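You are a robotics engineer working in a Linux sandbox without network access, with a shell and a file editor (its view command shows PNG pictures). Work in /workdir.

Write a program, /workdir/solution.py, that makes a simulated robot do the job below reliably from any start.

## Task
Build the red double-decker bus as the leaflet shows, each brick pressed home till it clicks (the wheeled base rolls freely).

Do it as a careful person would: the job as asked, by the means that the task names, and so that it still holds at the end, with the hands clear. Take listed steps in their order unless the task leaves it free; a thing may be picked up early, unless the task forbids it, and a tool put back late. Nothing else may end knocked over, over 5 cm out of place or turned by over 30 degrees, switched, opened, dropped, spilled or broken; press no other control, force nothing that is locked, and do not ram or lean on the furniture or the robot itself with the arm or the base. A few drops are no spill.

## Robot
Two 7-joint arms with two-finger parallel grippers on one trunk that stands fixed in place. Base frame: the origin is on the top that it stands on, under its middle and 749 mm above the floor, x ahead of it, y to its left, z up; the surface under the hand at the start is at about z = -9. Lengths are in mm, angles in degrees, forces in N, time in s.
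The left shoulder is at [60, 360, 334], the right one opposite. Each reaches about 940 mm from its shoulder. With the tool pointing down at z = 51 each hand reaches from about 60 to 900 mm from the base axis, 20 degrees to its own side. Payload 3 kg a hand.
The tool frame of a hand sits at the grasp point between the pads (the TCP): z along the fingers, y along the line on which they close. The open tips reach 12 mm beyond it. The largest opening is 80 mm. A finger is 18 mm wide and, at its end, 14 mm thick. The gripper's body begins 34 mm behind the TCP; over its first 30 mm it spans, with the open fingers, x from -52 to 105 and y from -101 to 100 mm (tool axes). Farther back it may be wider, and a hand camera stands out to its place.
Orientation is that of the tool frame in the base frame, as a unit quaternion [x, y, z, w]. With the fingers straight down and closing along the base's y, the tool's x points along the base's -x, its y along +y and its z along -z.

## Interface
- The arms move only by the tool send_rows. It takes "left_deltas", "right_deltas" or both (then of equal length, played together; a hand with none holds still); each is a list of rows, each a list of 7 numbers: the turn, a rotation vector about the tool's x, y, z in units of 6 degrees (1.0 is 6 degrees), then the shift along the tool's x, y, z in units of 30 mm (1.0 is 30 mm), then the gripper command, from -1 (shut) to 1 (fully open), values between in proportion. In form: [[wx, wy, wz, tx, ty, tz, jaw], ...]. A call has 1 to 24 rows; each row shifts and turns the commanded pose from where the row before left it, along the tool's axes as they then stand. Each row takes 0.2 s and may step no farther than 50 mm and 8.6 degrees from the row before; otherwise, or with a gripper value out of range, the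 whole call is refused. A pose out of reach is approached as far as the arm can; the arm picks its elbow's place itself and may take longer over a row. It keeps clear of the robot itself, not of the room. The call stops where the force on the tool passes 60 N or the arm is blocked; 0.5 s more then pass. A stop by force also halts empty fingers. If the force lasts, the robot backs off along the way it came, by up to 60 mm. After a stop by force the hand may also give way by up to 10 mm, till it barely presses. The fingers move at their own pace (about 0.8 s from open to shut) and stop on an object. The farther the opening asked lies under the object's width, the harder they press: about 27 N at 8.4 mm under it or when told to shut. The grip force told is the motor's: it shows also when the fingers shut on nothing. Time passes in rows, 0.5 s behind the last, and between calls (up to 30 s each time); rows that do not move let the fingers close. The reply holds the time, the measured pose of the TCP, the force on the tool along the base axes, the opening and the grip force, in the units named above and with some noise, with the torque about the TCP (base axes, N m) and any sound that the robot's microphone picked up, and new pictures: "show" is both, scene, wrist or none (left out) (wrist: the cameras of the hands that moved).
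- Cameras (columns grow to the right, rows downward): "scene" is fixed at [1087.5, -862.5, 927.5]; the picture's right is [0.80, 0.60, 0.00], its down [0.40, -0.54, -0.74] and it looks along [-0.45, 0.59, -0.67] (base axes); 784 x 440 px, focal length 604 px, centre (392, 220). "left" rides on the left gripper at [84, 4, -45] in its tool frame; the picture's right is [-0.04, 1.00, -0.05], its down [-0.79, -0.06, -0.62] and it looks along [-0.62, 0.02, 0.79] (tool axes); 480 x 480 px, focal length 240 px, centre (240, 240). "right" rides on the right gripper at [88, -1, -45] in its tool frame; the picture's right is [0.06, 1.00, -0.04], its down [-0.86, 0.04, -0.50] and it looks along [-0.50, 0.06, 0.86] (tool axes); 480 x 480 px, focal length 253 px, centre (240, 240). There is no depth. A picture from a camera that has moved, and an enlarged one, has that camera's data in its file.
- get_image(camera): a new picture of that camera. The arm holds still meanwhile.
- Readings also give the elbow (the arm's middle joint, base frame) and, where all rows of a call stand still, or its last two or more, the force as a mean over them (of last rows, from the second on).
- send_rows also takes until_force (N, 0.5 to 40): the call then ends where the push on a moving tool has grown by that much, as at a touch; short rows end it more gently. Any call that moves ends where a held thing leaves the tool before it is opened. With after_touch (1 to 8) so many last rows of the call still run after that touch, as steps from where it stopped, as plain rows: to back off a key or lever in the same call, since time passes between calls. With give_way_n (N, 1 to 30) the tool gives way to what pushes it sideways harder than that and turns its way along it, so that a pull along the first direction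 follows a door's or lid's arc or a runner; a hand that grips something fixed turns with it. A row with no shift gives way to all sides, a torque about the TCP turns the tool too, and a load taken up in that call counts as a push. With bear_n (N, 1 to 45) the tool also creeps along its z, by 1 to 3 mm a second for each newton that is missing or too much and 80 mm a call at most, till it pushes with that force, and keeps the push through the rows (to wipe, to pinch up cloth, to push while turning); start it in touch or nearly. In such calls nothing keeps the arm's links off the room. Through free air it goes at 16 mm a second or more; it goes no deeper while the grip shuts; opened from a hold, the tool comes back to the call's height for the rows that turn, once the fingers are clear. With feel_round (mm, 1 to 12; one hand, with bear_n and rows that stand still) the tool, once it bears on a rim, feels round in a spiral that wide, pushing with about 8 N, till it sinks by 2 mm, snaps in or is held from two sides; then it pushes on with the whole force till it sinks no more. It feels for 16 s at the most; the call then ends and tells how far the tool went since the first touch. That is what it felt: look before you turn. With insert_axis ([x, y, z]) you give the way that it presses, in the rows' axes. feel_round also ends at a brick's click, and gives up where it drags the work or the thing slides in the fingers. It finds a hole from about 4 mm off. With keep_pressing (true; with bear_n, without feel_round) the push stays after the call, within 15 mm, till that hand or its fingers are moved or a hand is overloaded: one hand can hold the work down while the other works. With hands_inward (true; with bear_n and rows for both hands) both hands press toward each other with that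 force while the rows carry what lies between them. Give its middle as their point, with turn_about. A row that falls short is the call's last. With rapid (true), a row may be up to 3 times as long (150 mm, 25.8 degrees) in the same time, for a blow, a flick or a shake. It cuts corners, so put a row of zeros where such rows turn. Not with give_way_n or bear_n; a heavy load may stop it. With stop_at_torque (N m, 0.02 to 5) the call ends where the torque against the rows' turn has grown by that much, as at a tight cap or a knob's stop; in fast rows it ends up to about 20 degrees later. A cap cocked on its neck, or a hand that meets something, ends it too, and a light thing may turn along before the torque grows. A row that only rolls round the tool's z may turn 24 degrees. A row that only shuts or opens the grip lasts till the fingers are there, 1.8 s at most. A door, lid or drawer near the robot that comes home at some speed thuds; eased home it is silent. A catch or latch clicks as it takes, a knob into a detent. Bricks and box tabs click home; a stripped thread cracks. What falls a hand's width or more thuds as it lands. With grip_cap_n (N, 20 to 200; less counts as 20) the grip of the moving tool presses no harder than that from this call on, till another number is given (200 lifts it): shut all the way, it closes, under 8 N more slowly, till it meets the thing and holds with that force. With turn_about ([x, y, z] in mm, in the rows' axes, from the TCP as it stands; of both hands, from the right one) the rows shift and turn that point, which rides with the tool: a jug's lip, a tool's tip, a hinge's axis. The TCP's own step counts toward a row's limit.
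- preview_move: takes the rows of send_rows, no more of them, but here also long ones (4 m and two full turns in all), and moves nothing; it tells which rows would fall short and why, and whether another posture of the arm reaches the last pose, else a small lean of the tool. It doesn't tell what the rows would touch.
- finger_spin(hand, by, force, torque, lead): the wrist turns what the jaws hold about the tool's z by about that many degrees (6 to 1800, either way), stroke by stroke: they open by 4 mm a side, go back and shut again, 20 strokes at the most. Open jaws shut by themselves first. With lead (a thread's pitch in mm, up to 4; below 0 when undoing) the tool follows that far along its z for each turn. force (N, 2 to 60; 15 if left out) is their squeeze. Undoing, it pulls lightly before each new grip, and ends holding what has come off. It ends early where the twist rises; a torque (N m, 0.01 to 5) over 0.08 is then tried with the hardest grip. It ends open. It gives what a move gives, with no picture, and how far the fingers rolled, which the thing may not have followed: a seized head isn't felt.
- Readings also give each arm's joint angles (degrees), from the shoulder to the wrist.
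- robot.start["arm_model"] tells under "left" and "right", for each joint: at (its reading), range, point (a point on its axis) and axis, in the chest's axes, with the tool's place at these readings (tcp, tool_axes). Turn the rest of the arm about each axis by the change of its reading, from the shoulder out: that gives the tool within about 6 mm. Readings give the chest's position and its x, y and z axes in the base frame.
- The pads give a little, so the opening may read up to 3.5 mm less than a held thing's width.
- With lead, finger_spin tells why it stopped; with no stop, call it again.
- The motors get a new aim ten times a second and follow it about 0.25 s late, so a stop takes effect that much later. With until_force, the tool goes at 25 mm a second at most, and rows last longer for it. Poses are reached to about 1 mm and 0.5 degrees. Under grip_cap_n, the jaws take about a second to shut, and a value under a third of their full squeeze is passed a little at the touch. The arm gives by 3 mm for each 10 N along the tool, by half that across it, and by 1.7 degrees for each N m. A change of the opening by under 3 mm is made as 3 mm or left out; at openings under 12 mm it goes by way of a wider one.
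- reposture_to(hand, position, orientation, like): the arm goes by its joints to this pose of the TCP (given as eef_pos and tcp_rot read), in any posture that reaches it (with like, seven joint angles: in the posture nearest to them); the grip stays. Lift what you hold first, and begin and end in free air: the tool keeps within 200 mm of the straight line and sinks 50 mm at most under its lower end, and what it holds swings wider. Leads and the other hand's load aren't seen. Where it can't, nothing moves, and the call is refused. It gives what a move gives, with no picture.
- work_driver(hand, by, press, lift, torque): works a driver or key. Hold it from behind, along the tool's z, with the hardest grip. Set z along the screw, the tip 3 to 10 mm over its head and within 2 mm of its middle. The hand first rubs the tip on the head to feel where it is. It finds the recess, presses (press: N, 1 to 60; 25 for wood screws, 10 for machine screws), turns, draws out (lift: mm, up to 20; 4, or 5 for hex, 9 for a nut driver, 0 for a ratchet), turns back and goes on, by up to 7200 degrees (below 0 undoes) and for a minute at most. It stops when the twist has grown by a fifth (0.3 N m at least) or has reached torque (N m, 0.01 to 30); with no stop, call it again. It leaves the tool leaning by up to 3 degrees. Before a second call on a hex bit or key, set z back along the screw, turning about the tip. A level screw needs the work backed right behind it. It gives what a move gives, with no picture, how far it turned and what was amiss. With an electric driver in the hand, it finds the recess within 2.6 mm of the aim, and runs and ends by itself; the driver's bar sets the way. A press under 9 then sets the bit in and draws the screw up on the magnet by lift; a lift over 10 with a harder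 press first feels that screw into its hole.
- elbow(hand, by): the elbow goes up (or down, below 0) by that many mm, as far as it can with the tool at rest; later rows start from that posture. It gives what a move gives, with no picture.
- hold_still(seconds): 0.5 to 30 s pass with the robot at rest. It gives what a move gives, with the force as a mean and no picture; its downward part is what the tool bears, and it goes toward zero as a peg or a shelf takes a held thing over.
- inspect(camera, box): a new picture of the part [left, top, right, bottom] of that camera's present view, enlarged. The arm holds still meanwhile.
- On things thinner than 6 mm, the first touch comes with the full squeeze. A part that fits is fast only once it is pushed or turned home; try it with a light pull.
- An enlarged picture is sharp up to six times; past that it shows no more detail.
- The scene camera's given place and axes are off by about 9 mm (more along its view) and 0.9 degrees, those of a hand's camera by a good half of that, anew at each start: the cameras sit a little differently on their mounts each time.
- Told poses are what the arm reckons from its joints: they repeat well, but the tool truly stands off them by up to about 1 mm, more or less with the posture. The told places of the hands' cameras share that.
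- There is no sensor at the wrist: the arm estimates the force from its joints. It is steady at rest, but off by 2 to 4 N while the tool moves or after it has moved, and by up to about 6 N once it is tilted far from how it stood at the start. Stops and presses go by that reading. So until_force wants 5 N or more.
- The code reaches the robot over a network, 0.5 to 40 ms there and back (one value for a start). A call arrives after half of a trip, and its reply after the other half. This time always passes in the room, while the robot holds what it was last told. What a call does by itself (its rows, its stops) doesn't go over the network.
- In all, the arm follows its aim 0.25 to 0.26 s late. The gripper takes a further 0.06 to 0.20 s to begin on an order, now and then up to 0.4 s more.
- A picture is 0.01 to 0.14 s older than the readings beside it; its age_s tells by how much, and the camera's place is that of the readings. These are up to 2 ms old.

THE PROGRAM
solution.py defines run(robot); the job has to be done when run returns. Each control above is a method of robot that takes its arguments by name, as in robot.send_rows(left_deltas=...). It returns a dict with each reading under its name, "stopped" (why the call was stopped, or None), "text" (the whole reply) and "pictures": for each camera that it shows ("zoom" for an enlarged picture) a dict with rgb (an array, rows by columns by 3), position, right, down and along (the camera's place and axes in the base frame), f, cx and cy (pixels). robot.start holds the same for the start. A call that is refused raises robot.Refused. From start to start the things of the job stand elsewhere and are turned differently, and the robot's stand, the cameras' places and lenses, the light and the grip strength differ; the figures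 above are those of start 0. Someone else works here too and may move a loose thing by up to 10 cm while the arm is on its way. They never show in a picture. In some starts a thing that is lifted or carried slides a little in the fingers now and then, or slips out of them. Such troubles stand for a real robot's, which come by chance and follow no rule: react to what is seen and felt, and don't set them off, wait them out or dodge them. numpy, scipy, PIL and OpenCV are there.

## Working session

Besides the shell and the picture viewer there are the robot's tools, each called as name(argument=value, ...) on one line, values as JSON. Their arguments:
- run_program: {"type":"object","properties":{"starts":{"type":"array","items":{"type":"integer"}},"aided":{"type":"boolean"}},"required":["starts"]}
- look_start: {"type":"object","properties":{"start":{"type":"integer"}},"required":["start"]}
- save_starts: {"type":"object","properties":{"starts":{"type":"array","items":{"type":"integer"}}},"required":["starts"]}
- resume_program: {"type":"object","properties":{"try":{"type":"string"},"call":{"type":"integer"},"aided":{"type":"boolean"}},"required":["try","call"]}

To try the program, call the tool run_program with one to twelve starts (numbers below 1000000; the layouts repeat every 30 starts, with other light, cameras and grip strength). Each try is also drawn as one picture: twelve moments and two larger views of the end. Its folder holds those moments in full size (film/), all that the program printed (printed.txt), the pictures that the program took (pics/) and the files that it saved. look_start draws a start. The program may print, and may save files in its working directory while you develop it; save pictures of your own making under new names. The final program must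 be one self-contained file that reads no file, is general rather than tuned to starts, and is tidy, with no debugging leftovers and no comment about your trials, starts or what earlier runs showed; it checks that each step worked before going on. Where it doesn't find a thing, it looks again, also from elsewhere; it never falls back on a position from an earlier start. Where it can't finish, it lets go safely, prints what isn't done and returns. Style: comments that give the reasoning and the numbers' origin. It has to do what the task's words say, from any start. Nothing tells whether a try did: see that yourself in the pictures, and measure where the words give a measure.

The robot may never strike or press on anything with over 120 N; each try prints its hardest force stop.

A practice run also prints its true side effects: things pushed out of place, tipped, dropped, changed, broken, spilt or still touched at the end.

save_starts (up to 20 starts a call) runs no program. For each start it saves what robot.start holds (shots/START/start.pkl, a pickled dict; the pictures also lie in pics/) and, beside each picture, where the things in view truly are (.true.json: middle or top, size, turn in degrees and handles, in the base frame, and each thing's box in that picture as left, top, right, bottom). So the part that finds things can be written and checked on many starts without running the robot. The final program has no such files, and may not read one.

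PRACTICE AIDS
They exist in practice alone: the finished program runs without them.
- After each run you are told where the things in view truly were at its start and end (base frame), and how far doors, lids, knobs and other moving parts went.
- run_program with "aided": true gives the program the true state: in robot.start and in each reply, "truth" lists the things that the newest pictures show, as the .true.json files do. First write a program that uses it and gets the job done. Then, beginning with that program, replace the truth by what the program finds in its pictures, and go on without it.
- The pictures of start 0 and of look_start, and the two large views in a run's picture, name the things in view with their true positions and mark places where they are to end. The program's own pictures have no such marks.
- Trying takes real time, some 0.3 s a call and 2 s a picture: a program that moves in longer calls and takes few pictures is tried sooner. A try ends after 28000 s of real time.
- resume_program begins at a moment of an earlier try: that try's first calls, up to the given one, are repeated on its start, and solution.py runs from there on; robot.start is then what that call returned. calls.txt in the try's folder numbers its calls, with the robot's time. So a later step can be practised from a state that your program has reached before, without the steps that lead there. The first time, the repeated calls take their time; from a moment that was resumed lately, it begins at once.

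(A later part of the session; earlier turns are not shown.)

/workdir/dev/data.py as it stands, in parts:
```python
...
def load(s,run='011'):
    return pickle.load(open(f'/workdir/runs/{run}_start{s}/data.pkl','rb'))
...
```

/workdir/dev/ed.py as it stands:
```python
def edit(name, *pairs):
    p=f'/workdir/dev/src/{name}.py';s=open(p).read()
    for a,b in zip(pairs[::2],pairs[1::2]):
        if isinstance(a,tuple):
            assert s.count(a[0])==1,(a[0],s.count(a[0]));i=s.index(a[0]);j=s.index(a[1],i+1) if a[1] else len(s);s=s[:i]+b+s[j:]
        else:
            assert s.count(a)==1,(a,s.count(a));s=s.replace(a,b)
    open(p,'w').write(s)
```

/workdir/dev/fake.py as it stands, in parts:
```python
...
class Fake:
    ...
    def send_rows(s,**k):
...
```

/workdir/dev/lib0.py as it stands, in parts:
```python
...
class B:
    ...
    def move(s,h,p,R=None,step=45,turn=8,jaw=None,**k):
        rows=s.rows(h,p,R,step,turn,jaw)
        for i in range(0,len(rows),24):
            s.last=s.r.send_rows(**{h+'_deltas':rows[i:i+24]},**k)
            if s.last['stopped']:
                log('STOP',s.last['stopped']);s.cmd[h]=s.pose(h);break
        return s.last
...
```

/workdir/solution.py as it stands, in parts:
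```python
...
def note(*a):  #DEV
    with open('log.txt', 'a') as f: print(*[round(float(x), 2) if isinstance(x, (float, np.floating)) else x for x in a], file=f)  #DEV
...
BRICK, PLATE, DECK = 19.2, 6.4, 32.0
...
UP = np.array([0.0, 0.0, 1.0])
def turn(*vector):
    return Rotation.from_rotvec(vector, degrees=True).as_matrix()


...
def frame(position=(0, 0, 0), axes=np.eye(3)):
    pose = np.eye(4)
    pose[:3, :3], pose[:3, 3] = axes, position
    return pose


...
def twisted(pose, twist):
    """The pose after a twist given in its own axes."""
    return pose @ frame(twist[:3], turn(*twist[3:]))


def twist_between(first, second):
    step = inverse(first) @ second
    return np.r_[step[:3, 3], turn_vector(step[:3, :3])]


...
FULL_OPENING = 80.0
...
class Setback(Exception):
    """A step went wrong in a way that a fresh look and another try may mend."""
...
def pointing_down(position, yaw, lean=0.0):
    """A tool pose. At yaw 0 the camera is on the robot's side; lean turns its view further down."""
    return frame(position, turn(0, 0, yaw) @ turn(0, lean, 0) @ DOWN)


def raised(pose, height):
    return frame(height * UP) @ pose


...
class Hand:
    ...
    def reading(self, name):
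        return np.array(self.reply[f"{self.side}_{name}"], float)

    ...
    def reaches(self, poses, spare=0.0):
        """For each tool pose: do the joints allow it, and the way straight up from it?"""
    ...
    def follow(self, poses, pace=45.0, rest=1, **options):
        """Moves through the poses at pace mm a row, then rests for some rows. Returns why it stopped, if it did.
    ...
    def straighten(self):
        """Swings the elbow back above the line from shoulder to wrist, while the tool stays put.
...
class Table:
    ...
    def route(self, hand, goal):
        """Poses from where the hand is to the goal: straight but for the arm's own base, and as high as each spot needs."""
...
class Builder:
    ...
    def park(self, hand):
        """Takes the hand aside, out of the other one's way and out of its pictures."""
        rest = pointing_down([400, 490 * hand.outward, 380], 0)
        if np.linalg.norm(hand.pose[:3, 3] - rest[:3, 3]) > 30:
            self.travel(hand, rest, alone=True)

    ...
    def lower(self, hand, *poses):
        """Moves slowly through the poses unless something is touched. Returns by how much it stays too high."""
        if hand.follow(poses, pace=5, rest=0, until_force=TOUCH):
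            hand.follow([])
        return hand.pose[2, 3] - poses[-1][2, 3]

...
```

```bash
cd /workdir/dev && python - <<'E'
from ed import edit
edit('d_hand',
('    def follow(','    def straighten('),'''    def follow(self, poses, pace=45.0, rest=1, **options):
        """Moves through the poses at pace mm a row, then rests for some rows. Returns why it stopped, if it did."""
        rows = []
        for goal in poses:
            step = twist_between(self.aim, goal)
            count = int(max(np.linalg.norm(step[:3]) / pace, np.linalg.norm(step[3:]) / 8.4)) + 1
            rows += [np.r_[step[3:] / 6, step[:3] @ turn(*step[3:] * k / count) / 30] / count for k in range(count)]
            self.aim = goal
        rows = [[*map(float, row), float(2 * self.opening / FULL_OPENING - 1)] for row in rows + [np.zeros(6)] * rest]
        try:
            for first in range(0, len(rows), 24):
                self.reply = self.robot.send_rows(**{f"{self.side}_deltas": rows[first:first + 24]}, **options)
                if self.reply.get('heard'): note('      heard', self.reply['heard'], self.reply['time'])  #DEV
                if self.load and self.reading("opening") < PLATE / 2:
                    kind, self.load = self.load.kind, None
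                    note('      SLIP', self.reply['time'], self.reading('eef_pos'))  #DEV
                    raise Setback(f"the {kind} slipped out of the fingers")
                if self.reply["stopped"]:
                    note('      stopped', self.reply['time'], self.reply['stopped'][:110], self.reading('eef_pos'), self.reading('wrist_force'), self.reading('opening'))  #DEV
                    return self.reply["stopped"]
            return None
        finally:
            # A small miss is mostly chance, and only a share of it is mended by the next move.
            miss = twist_between(self.aim, self.pose)
            chance = not self.reply["stopped"] and np.linalg.norm(miss) < 2
            self.aim = twisted(self.aim, miss * (self.gain if chance else 1))

''',
'''        self.calibrated = False
''','''        self.calibrated = False
        self.aim = self.pose          # where the motors are taken to aim; rows count from there
        self.gain = 0.35
''',
'pose, joints = self.pose, self.reading("joint angles")','pose, joints = self.aim, self.reading("joint angles")')
E
cat > exp/land.py <<'E'

def run(robot):
    b = Builder(robot)
    rng = np.random.default_rng(1)
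    for h in b.hands: b.park(h)
    res = {k: [] for k in (1, .5, .25, 0)}
    for h in b.hands[::-1]:
        for k in range(48):
            while True:
                p = pointing_down([rng.uniform(430, 650), rng.uniform(-200, 200), rng.uniform(90, 130)], rng.uniform(-180, 180))
                if h.reaches(p[None], 30)[0] and p[0,3] > 480: break
            h.gain = list(res)[k // 12]
            h.follow(b.table.route(h, raised(p, 35)))
            if k % 2: h.straighten()
            a = rng.uniform(0, 7); side = np.array([np.cos(a), np.sin(a), 0]); rad = np.cross(side, UP)
            aside = frame(2.5 * side)
            b.lower(h, aside @ raised(p, 30), aside @ raised(p, 5))
            e = []
            for n in range(2):
                h.follow([raised(p, 3), p] if n == 0 else [raised(p, -2.4)], rest=1 - n)
                d = (h.pose - raised(p, -2.4 * n))[:3, 3]; e.append([d @ side, d @ rad, d[2], *twist_between(p, h.pose)[3:]])
            res[h.gain].append(e)
        b.park(h)
    for v, e in res.items():
        e = np.array(e)
        note(v, 'mean', e.mean(0)[:, :3].ravel(), 'rms', np.sqrt((e ** 2).mean(0)).ravel())
E
cd ..; cat dev/src/[a-f]*.py dev/exp/land.py > solution.py
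```

```text
(no output)
```

run_program(starts=[6])

```text
start 6: the program ran to its end; ended at 816 s after 442 calls; force stops 0; side effects: none; picture: runs/020_start6/film.png
truly, at the start (base frame, mm): black wheeled base middle [469.0, 210.0, 24.0], turned 82.0 degrees; red two-by-four brick middle [617.0, -175.0, 18.0], turned 23.0 degrees; red two-by-four brick middle [597.0, 154.0, 18.0], turned -11.0 degrees; yellow two-by-two brick middle [543.0, 38.0, 18.0], turned -9.0 degrees; black two-by-two brick middle [419.0, -244.0, 18.0], turned -160.0 degrees; light blue two-by-four brick middle [642.0, 272.0, 18.0], turned -68.0 degrees; light blue two-by-four brick middle [427.0, -88.0, 18.0], turned 149.0 degrees; white two-by-three building plate middle [680.0, -299.0, 12.0], turned -48.0 degrees; white two-by-four building plate middle [519.0, -246.0, 12.0], turned 72.0 degrees; white two-by-three building plate middle [513.0, -102.0, 12.0], turned -134.0 degrees; red two-by-four brick middle [693.0, 20.0, 18.0], turned -153.0 degrees; red two-by-four brick middle [687.0, 193.0, 18.0], turned -10.0 degrees; black two-by-two brick middle [519.0, -17.0, 18.0], turned -20.0 degrees; light blue two-by-four brick middle [546.0, -168.0, 18.0], turned 94.0 degrees; red two-by-two brick middle [470.0, -156.0, 18.0], turned -24.0 degrees; light blue two-by-four brick middle [364.0, -298.0, 18.0], turned -148.0 degrees
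truly, at the end (base frame, mm): black wheeled base middle [469.0, 210.0, 24.0], turned 82.0 degrees; red two-by-four brick middle [617.0, -175.0, 18.0], turned 23.0 degrees; red two-by-four brick middle [597.0, 154.0, 18.0], turned -11.0 degrees; yellow two-by-two brick middle [543.0, 38.0, 18.0], turned -9.0 degrees; black two-by-two brick middle [419.0, -244.0, 18.0], turned -160.0 degrees; light blue two-by-four brick middle [642.0, 272.0, 18.0], turned -68.0 degrees; light blue two-by-four brick middle [427.0, -88.0, 18.0], turned 149.0 degrees; white two-by-three building plate middle [680.0, -299.0, 12.0], turned -48.0 degrees; white two-by-four building plate middle [519.0, -246.0, 12.0], turned 72.0 degrees; white two-by-three building plate middle [513.0, -102.0, 12.0], turned -134.0 degrees; red two-by-four brick middle [693.0, 20.0, 18.0], turned -153.0 degrees; red two-by-four brick middle [687.0, 193.0, 18.0], turned -10.0 degrees; black two-by-two brick middle [519.0, -17.0, 18.0], turned -20.0 degrees; light blue two-by-four brick middle [546.0, -168.0, 18.0], turned 94.0 degrees; red two-by-two brick middle [470.0, -156.0, 18.0], turned -24.0 degrees; light blue two-by-four brick middle [364.0, -298.0, 18.0], turned -148.0 degrees
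```

```bash
cd /workdir && grep mean runs/020_start6/log.txt; cd dev; python plan.py ../runs/019_start14/survey1.pkl | cut -c1-300; grep -E '^(mat|SITE)' ../runs/019_start14/log.txt | head -4
```

```text
1 mean [-0.02 -0.04  0.04 -0.06 -0.   -0.09] rms [0.37 0.41 0.39 0.21 0.23 0.2  0.41 0.44 0.27 0.19 0.16 0.21]
0.5 mean [-0.03 -0.01 -0.08 -0.07  0.07  0.05] rms [0.39 0.29 0.28 0.13 0.16 0.14 0.33 0.32 0.24 0.16 0.17 0.16]
0.25 mean [-0.07 -0.04 -0.26 -0.08 -0.01 -0.03] rms [0.31 0.33 0.41 0.18 0.15 0.16 0.3  0.31 0.29 0.17 0.14 0.14]
0 mean [-0.04  0.01 -0.29 -0.11  0.05 -0.15] rms [0.43 0.44 0.79 0.22 0.18 0.17 0.38 0.38 0.65 0.22 0.19 0.18]
019_start14 3 3.7 0.3 ['white 2x3 plate(t0 y90 c-6.5)', 'blue 2x4 brick(t0 y90 c-7.2)', 'SETBACK there is no room to take the black 2x10 base']
mat [468.36   2.41   0.  ] -0.81 [168.83 347.49   0.  ] 0.52 board [280.29  24.89  -9.  ] -1.91 0.6
mat [470.5    8.87   7.14] -0.86 [169.95 349.9    0.  ] 0.74 board [274.07  28.44  -1.86] -0.23 0.9
SITE [373.33  91.08   7.14] 89.14 from [329.08  52.52   6.12] 79.26
mat [470.43   9.32   6.16] -0.84 [170.17 350.37   0.  ] 0.74 board [273.66  29.    -2.84] -0.2 0.88
```

View /workdir/dev/v.png

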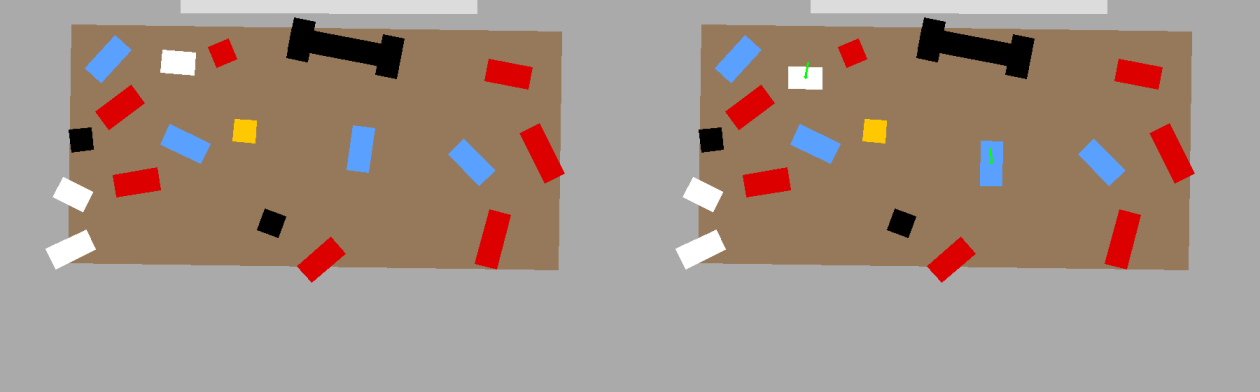

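```bash
cd /workdir/dev; wc -l src/*.py; cat src/a_head.py src/b_fit.py
```

```text
  191 src/a_head.py
  242 src/b_fit.py
  276 src/c_find.py
  188 src/d_hand.py
  230 src/e_table.py
  491 src/f_job.py
   29 src/g_run.py
 1647 total
"""Builds the double-decker bus of the leaflet from the loose bricks on the mat."""
from collections import Counter
from dataclasses import dataclass
from functools import lru_cache, partial
from itertools import product
from typing import NamedTuple

import cv2
import numpy as np
from scipy.optimize import least_squares
from scipy.spatial.transform import Rotation

import pickle, time, traceback  #DEV
np.set_printoptions(precision=2, suppress=True, linewidth=200)  #DEV
def note(*a):  #DEV
    with open('log.txt', 'a') as f: print(*[round(float(x), 2) if isinstance(x, (float, np.floating)) else x for x in a], file=f)  #DEV
# ---------------------------------------------------------------- the parts
PITCH = 16.0
PLAY = 0.4
WIDTH = 2 * PITCH - PLAY
BRICK, PLATE, DECK = 19.2, 6.4, 32.0
STUD_HEIGHT, STUD_RADIUS, HOLE_RADIUS = 4.15, 4.62, 2.93
DECK_THICKNESS, TRACK, WHEEL = 10.6, 58.0, 30.0


class Kind(NamedTuple):
    colour: str
    studs: int      # along its length; every part is two studs wide
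    height: float   # without the studs

    @property
    def length(self):
        return self.studs * PITCH - PLAY

    def __str__(self):
        noun = {BRICK: "brick", PLATE: "plate", DECK: "base"}[self.height]
        return f"{self.colour} 2x{self.studs} {noun}"


BASE = Kind("black", 10, DECK)
RED2, BLACK2, YELLOW2 = (Kind(colour, 2, BRICK) for colour in ("red", "black", "yellow"))
RED4, BLUE4 = (Kind(colour, 4, BRICK) for colour in ("red", "blue"))
WHITE3, WHITE4, RED5 = Kind("white", 3, PLATE), Kind("white", 4, PLATE), Kind("red", 5, PLATE)

# Steps 2 to 7 of the leaflet, each a layer read from the rear of the bus to its front.
LEAFLET = (
    (RED4, RED4, YELLOW2),
    (BLACK2, BLUE4, BLUE4),
    (WHITE3, WHITE4, WHITE3),
    (RED4, RED4, BLACK2),
    (BLUE4, RED2, BLUE4),
    (RED5, RED5),
)


class Block(NamedTuple):
    """A part within a shape: x is its middle along the shape, z its underside.

    A shape is a tuple of blocks: a single one for a loose part, more for the bus."""
    kind: Kind
    x: float = 0.0
    z: float = 0.0

    @property
    def top(self):
        return self.z + self.kind.height

    def body(self):
        bottom = self.top - DECK_THICKNESS if self.kind == BASE else self.z + PLAY / 2
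        half = self.kind.length / 2
        return (np.array([self.x - half, -WIDTH / 2, bottom]),
                np.array([self.x + half, WIDTH / 2, self.top]))

    def stud_feet(self):
        along = (np.arange(self.kind.studs) - (self.kind.studs - 1) / 2) * PITCH + self.x
        return np.array([[x, y, self.top] for x in along for y in (-PITCH / 2, PITCH / 2)])


def stacked(layers):
    """The base and the layers on it as one shape, in the order of building."""
    blocks = [Block(BASE)]
    for layer in layers:
        level, rear = blocks[-1].top, -BASE.studs * PITCH / 2
        for kind in layer:
            blocks.append(Block(kind, rear + kind.studs * PITCH / 2, level))
            rear += kind.studs * PITCH
    return tuple(blocks)


BUS = stacked(LEAFLET)

# ---------------------------------------------------------------- geometry
# A pose is a 4x4 matrix. A twist is a shift (mm) followed by a rotation vector (degrees).
UP = np.array([0.0, 0.0, 1.0])


def turn(*vector):
    return Rotation.from_rotvec(vector, degrees=True).as_matrix()


def turn_vector(matrix):
    return Rotation.from_matrix(matrix).as_rotvec(degrees=True)


def frame(position=(0, 0, 0), axes=np.eye(3)):
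    pose = np.eye(4)
    pose[:3, :3], pose[:3, 3] = axes, position
    return pose


def inverse(pose):
    return frame(-pose[:3, :3].T @ pose[:3, 3], pose[:3, :3].T)


def place(pose, points):
    return np.asarray(points, float) @ pose[:3, :3].T + pose[:3, 3]


def twisted(pose, twist):
    """The pose after a twist given in its own axes."""
    return pose @ frame(twist[:3], turn(*twist[3:]))


def twist_between(first, second):
    step = inverse(first) @ second
    return np.r_[step[:3, 3], turn_vector(step[:3, :3])]


def unit(vectors):
    return vectors / (np.linalg.norm(vectors, axis=-1, keepdims=True) + 1e-12)


def heading(vector):
    return np.degrees(np.arctan2(vector[1], vector[0]))


def wrap(angle, period=360.0):
    return (angle + period / 2) % period - period / 2


def tilt_of(pose):
    return np.degrees(np.arccos(np.clip(pose[2, 2], -1, 1)))


class Box(NamedTuple):
    pose: np.ndarray
    low: np.ndarray
    high: np.ndarray

    def corners(self):
        return place(self.pose, list(product(*zip(self.low, self.high))))

    def grown(self, margin):
        return Box(self.pose, np.subtract(self.low, margin), np.add(self.high, margin))

    def grid(self, step):
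        """Points all through the box, its faces included, at most step apart."""
        lines = [np.linspace(a, b, int(np.ceil((b - a) / step)) + 1) for a, b in zip(self.low, self.high)]
        return place(self.pose, np.stack(np.meshgrid(*lines), axis=-1).reshape(-1, 3))

    def hides(self, points, eye):
        """For each point: does its line of sight to the eye pass through this box?"""
        back = inverse(self.pose)
        start = place(back, points)
        way = place(back, eye) - start + 1e-9
        first, second = (self.low - start) / way, (self.high - start) / way
        enter = np.minimum(first, second).max(axis=1)
        leave = np.maximum(first, second).min(axis=1)
        return (enter < leave) & (leave > 0) & (enter < 1)



def inset(box, points):
    """How far the points lie inside the box's outline as seen from above; negative outside."""
    local = place(inverse(box.pose), points)[..., :2]
    return np.minimum(local - box.low[:2], box.high[:2] - local).min(axis=-1)


def clearance(poses, boxes, obstacles):
    """For each pose: at least how far the boxes that ride on it stay from the obstacles.

    This is the widest gap along any face's normal; it is negative where they overlap."""
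    least = np.full(len(poses), np.inf)
    for box, other in product(boxes, obstacles):
        half, other_half = (np.subtract(each.high, each.low) / 2 for each in (box, other))
        relative = inverse(other.pose @ frame(other.low + other_half)) @ poses @ (box.pose @ frame(box.low + half))
        axes, middle = relative[:, :3, :3], relative[:, None, :3, 3]
        gaps = np.hstack([abs(middle[:, 0]) - other_half - abs(axes) @ half,
                          abs(middle @ axes)[:, 0] - half - other_half @ abs(axes)])
        least = np.minimum(least, gaps.max(axis=1))
    return least

# ---------------------------------------------------------------- fitting shapes to pictures
BODY_EDGE, STUD_RIM, HOLE_RIM = range(3)
RANDOM = np.random.default_rng(0)


class Edges(NamedTuple):
    """Points along the edges of a shape, in its own frame."""
    points: np.ndarray
    along: np.ndarray     # the edge's direction
    outward: np.ndarray   # the way in which the edge moves when the thing looks fatter
    sort: np.ndarray      # BODY_EDGE, STUD_RIM or HOLE_RIM
    block: np.ndarray     # index of the block that it belongs to

    def only(self, chosen):
        return Edges(*(column[chosen] for column in self))


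@lru_cache(maxsize=None)
def edges_of(shape):
    """Samples about every millimetre of the bodies' edges and of the rims of the hollow studs."""
    rows = []
    angles = (np.arange(24) + 0.5) * 2 * np.pi / 24
    spokes = np.c_[np.cos(angles), np.sin(angles), np.zeros(24)]
    for index, block in enumerate(shape):
        low, high = block.body()
        for axis, signs in product(range(3), product((-1, 1), repeat=2)):
            outward = np.insert(np.array(signs, float), axis, 0)
            for value in np.arange(low[axis] + 1, high[axis] - 0.7):
                point = np.where(outward > 0, high, low)
                point[axis] = value
                rows.append((point, np.eye(3)[axis], outward, BODY_EDGE, index))
        for foot, spoke in product(block.stud_feet(), spokes):
            for sort, radius in ((STUD_RIM, STUD_RADIUS), (HOLE_RIM, HOLE_RADIUS)):
                rows.append((foot + STUD_HEIGHT * UP + radius * spoke,
                             (-spoke[1], spoke[0], 0), spoke, sort, index))
    return Edges(*map(np.array, zip(*rows)))


class View:
    """A picture with its camera's pose (x right, y down, z along) and the boxes in its way."""

    def __init__(self, rgb, camera, f, centre, blockers=()):
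        self.rgb, self.camera, self.f = rgb, camera, f
        self.centre = np.asarray(centre, float)
        self.blockers = list(blockers)
        self.size = np.array(rgb.shape[1::-1])
        self._fields = {}

    @property
    def eye(self):
        return self.camera[:3, 3]

    def project(self, points):
        """Array indices (column, row); pixel middles lie at half-integer picture coordinates."""
        local = (points - self.eye) @ self.camera[:3, :3]
        return local[..., :2] / np.maximum(local[..., 2:], 1.0) * self.f + self.centre - 0.5

    def shows(self, pixels, margin=0.0):
        return np.all((pixels >= margin) & (pixels <= self.size - 1 - margin), axis=-1)

    def scale_at(self, point):
        """Pixels for each millimetre."""
        return self.f / max(30.0, (point - self.eye) @ self.camera[:3, 2])

    def cropped(self, points, margin):
        """The part of the picture within margin mm of the points, or None if that lies outside."""
        pixels = self.project(points)
        reach = margin * self.scale_at(points.mean(axis=0))
        low = np.clip(pixels.min(axis=0) - reach, 0, self.size).astype(int)
        high = np.clip(pixels.max(axis=0) + reach, 0, self.size).astype(int)
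        if min(high - low) < 16:
            return None
        return View(self.rgb[low[1]:high[1], low[0]:high[0]], self.camera, self.f,
                    self.centre - low, self.blockers)

    def field(self, blur):
        blur = max(0.8, round(blur, 1))
        if blur not in self._fields:
            self._fields[blur] = edge_field(self.rgb, blur)
        return self._fields[blur]


def edge_field(rgb, blur):
    """Cosine and sine of twice the direction of the colour gradient, fading where it is faint.

    Doubling the angle makes an edge count alike whichever side is brighter, and lets
    the mat's random weave average to nothing. The logarithm gives black parts the same
    contrast as bright ones."""
    image = cv2.GaussianBlur(np.log(rgb.astype(np.float32) + 25), (0, 0), blur)
    across, down = (cv2.Scharr(image, -1, dx, 1 - dx, scale=blur / 32) for dx in (1, 0))
    xx, yy, xy = (cv2.transform(a * b, np.ones((1, 3), np.float32))
                  for a, b in ((across, across), (down, down), (across, down)))
    power = xx + yy
    norm = 0.7 * power + 0.5 * cv2.GaussianBlur(power, (0, 0), 1.5 * blur) + 0.015 ** 2
    return np.dstack([(xx - yy) / norm, 2 * xy / norm])


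def sample(image, pixels):
    """The image at a two-dimensional array of (column, row) places."""
    pixels = pixels.astype(np.float32)
    return cv2.remap(image, pixels[..., 0], pixels[..., 1], cv2.INTER_LINEAR)


def visible_edges(view, shape, pose):
    edges = edges_of(shape)
    edges = edges.only(view.shows(view.project(place(pose, edges.points)), 3))
    own = [Box(pose, *block.body()).grown(-0.05) for block in shape]
    for box in own + view.blockers:
        edges = edges.only(~box.hides(place(pose, edges.points), view.eye))
    # A stud hides a point if the line of sight comes within its radius while at its height.
    feet = np.vstack([block.stud_feet() for block in shape[-6:]])
    start = edges.points[:, None] - feet
    way = unit(place(inverse(pose), view.eye) - edges.points)[:, None] + 1e-9
    levels = np.stack([-start[..., 2], STUD_HEIGHT - 0.05 - start[..., 2]]) / way[..., 2]
    enter, leave = np.maximum(levels.min(axis=0), 0), levels.max(axis=0)
    nearest = -(start[..., :2] * way[..., :2]).sum(axis=-1) / (way[..., :2] ** 2).sum(axis=-1)
    passing = start[..., :2] + np.clip(nearest, enter, leave)[..., None] * way[..., :2]
    hidden = (enter < leave) & (np.linalg.norm(passing, axis=-1) < STUD_RADIUS + 0.2)
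    return edges.only(~hidden.any(axis=1))


def drawn(view, edges, pose):
    """Where the edges fall in the picture, and their normals there."""
    pixels = view.project(place(pose, edges.points))
    tangent = unit(view.project(place(pose, edges.points + 0.01 * edges.along)) - pixels)
    return pixels, tangent[:, ::-1] * [1, -1]


def doubled(normals):
    return np.stack([normals[..., 0] ** 2 - normals[..., 1] ** 2,
                     2 * normals[..., 0] * normals[..., 1]], axis=-1)


def crown_of(shape):
    """The middle of a shape's top. Turning about it disturbs its picture least."""
    return frame([0, 0, max(block.top for block in shape)])


def agreement(view, shape, pose):
    """The visible edges, and for each how well the picture shows it (about 0: not, 1: clearly)."""
    edges = visible_edges(view, shape, pose)
    if not len(edges.points):
        return edges, np.zeros(0)
    pixels, normals = drawn(view, edges, pose)
    field = view.field(0.2 * view.scale_at((pose @ crown_of(shape))[:3, 3]))
    return edges, (sample(field, pixels[None])[0] * doubled(normals)).sum(axis=1)


def search(views, shape, pose, spread, crowd=500):
    """The pose within about spread (a twist) whose edges best match the views, by annealing."""
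    crown = crown_of(shape)
    origin = pose @ crown
    spread = np.asarray(spread, float)
    best = np.zeros((1, 6))
    coarse = np.clip(spread[:3].max() / 3, 0.4, 1.3)
    finest = np.minimum(spread, [0.15] * 3 + [0.4] * 3)
    for stage, share in enumerate(np.linspace(0, 1, 9)):
        if stage % 3 == 0:
            now = twisted(origin, best[0]) @ inverse(crown)
            seen = [visible_edges(view, shape, now) for view in views]
            seen = [edges.only(RANDOM.permutation(len(edges.points))[:220]) for edges in seen]
        step = spread ** (1 - share) * finest ** share
        count = crowd * (3 if stage == 0 else 1)
        twists = np.vstack([best, best[RANDOM.integers(len(best), size=count)]
                            + RANDOM.normal(size=(count, 6)) * step])
        axes = origin[:3, :3] @ Rotation.from_rotvec(twists[:, 3:], degrees=True).as_matrix()
        marks = np.zeros(len(twists))
        for view, edges in zip(views, seen):
            if not len(edges.points):
                continue
            to_camera = (view.camera[:3, :3].T @ axes).astype(np.float32)
            shift = place(inverse(view.camera) @ origin, twists[:, :3]).astype(np.float32)
            local = to_camera @ (edges.points - crown[:3, 3]).T.astype(np.float32) + shift[..., None]
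            along = to_camera @ edges.along.T.astype(np.float32)
            u, v = local[:, 0] / local[:, 2], local[:, 1] / local[:, 2]
            du, dv = along[:, 0] - u * along[:, 2], along[:, 1] - v * along[:, 2]
            blur = coarse * (0.2 / coarse) ** (stage // 3 / 2) * view.scale_at(origin[:3, 3])
            found = sample(view.field(blur), np.dstack([u, v]) * view.f + view.centre - 0.5)
            marks += ((found[..., 0] * (dv * dv - du * du) - found[..., 1] * 2 * du * dv)
                      / (du * du + dv * dv + 1e-9)).sum(axis=1)
        best = twists[np.argsort(-marks)[:max(4, 40 - 6 * stage)]]
    return twisted(origin, best[0]) @ inverse(crown)


def edge_offsets(image, pixels, normals, reach):
    """For each point: how far along its normal (pixels) the picture's edge lies, and its weight."""
    steps = np.arange(-np.ceil(reach) - 1, np.ceil(reach) + 1.1, 0.5)
    line = pixels[:, None] + normals[:, None] * steps[:, None]
    aside = (normals[:, ::-1] * [1, -1])[:, None]
    profile = sum(sample(image, line + k * aside) for k in (-1.2, 0, 1.2)) / 3
    slope = np.linalg.norm(profile[:, 2:] - profile[:, :-2], axis=-1)
    before, middle, after = slope[:, :-2], slope[:, 1:-1], slope[:, 2:]
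    steps = steps[2:-2]
    merit = np.sqrt(middle) * (middle > before) * (middle >= after) * np.exp(-(steps / reach) ** 2)
    peak = merit.argmax(axis=1)
    rows = np.arange(len(peak))
    before, middle, after = before[rows, peak], middle[rows, peak], after[rows, peak]
    fraction = np.clip((after - before) / (2 * middle - before - after + 1e-6), -1, 1) / 4
    # Slopes of a few grey levels for each pixel are grain.
    return steps[peak] + fraction, (merit[rows, peak] > 0) * middle ** 2 / (middle ** 2 + 5.0 ** 2)


def refine(views, shape, pose, expected, doubt):
    """Least-squares fit of the edges, drawn towards the expected pose within doubt (a twist).

    Glare and blur make things look fatter or thinner; that is fitted along with the pose
    for each sort of edge, so that it isn't taken for a change of distance. Returns the
    pose and the covariance of its twist about the crown."""
    crown = crown_of(shape)
    prior = np.r_[1 / np.asarray(doubt, float) ** 2, [1 / 0.04 ** 2] * 3]
    fatter = np.zeros(3)
    images = [cv2.GaussianBlur(view.rgb.astype(np.float32), (0, 0),
                               np.clip(0.15 * view.scale_at(pose[:3, 3]), 0.6, 1.2)) for view in views]
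    for stage, reach in enumerate((0.9, 0.7, 0.6, 0.5, 0.4, 0.4, 0.4)):
        if stage % 4 == 0:
            seen = [visible_edges(view, shape, pose) for view in views]
        normal = np.diag(prior)
        pull = prior * np.r_[twist_between(pose @ crown, expected @ crown), -fatter]
        for view, image, edges in zip(views, images, seen):
            if not len(edges.points):
                continue
            scale = view.scale_at(place(pose, edges.points.mean(axis=0)))
            pixels, normals = drawn(view, edges, pose)
            offsets, weights = edge_offsets(image, pixels, normals, max(1.5, reach * scale))
            arm = edges.points - crown[:3, 3]
            moves = [*np.eye(3), *(np.cross(np.radians(axis), arm) for axis in np.eye(3)),
                     *(edges.outward * (edges.sort == sort)[:, None] for sort in range(3))]
            effect = np.stack([((view.project(place(pose, edges.points + 0.01 * move)) - pixels)
                                * normals).sum(axis=1) / 0.01 for move in moves], axis=1)
            miss = offsets - effect[:, 6:] @ fatter
            tolerance = max(0.4, 0.25 * reach * scale)
            # Neighbouring points err together, so each counts as if good to 2 pixels only.
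            weights = weights / (1 + (miss / tolerance) ** 2) / 2.0 ** 2
            normal += effect.T @ (effect * weights[:, None])
            pull += effect.T @ (miss * weights)
        covariance = np.linalg.inv(normal)
        change = covariance @ pull
        pose = twisted(pose @ crown, change[:6]) @ inverse(crown)
        fatter += change[6:]
    return pose, covariance[:6, :6]
```

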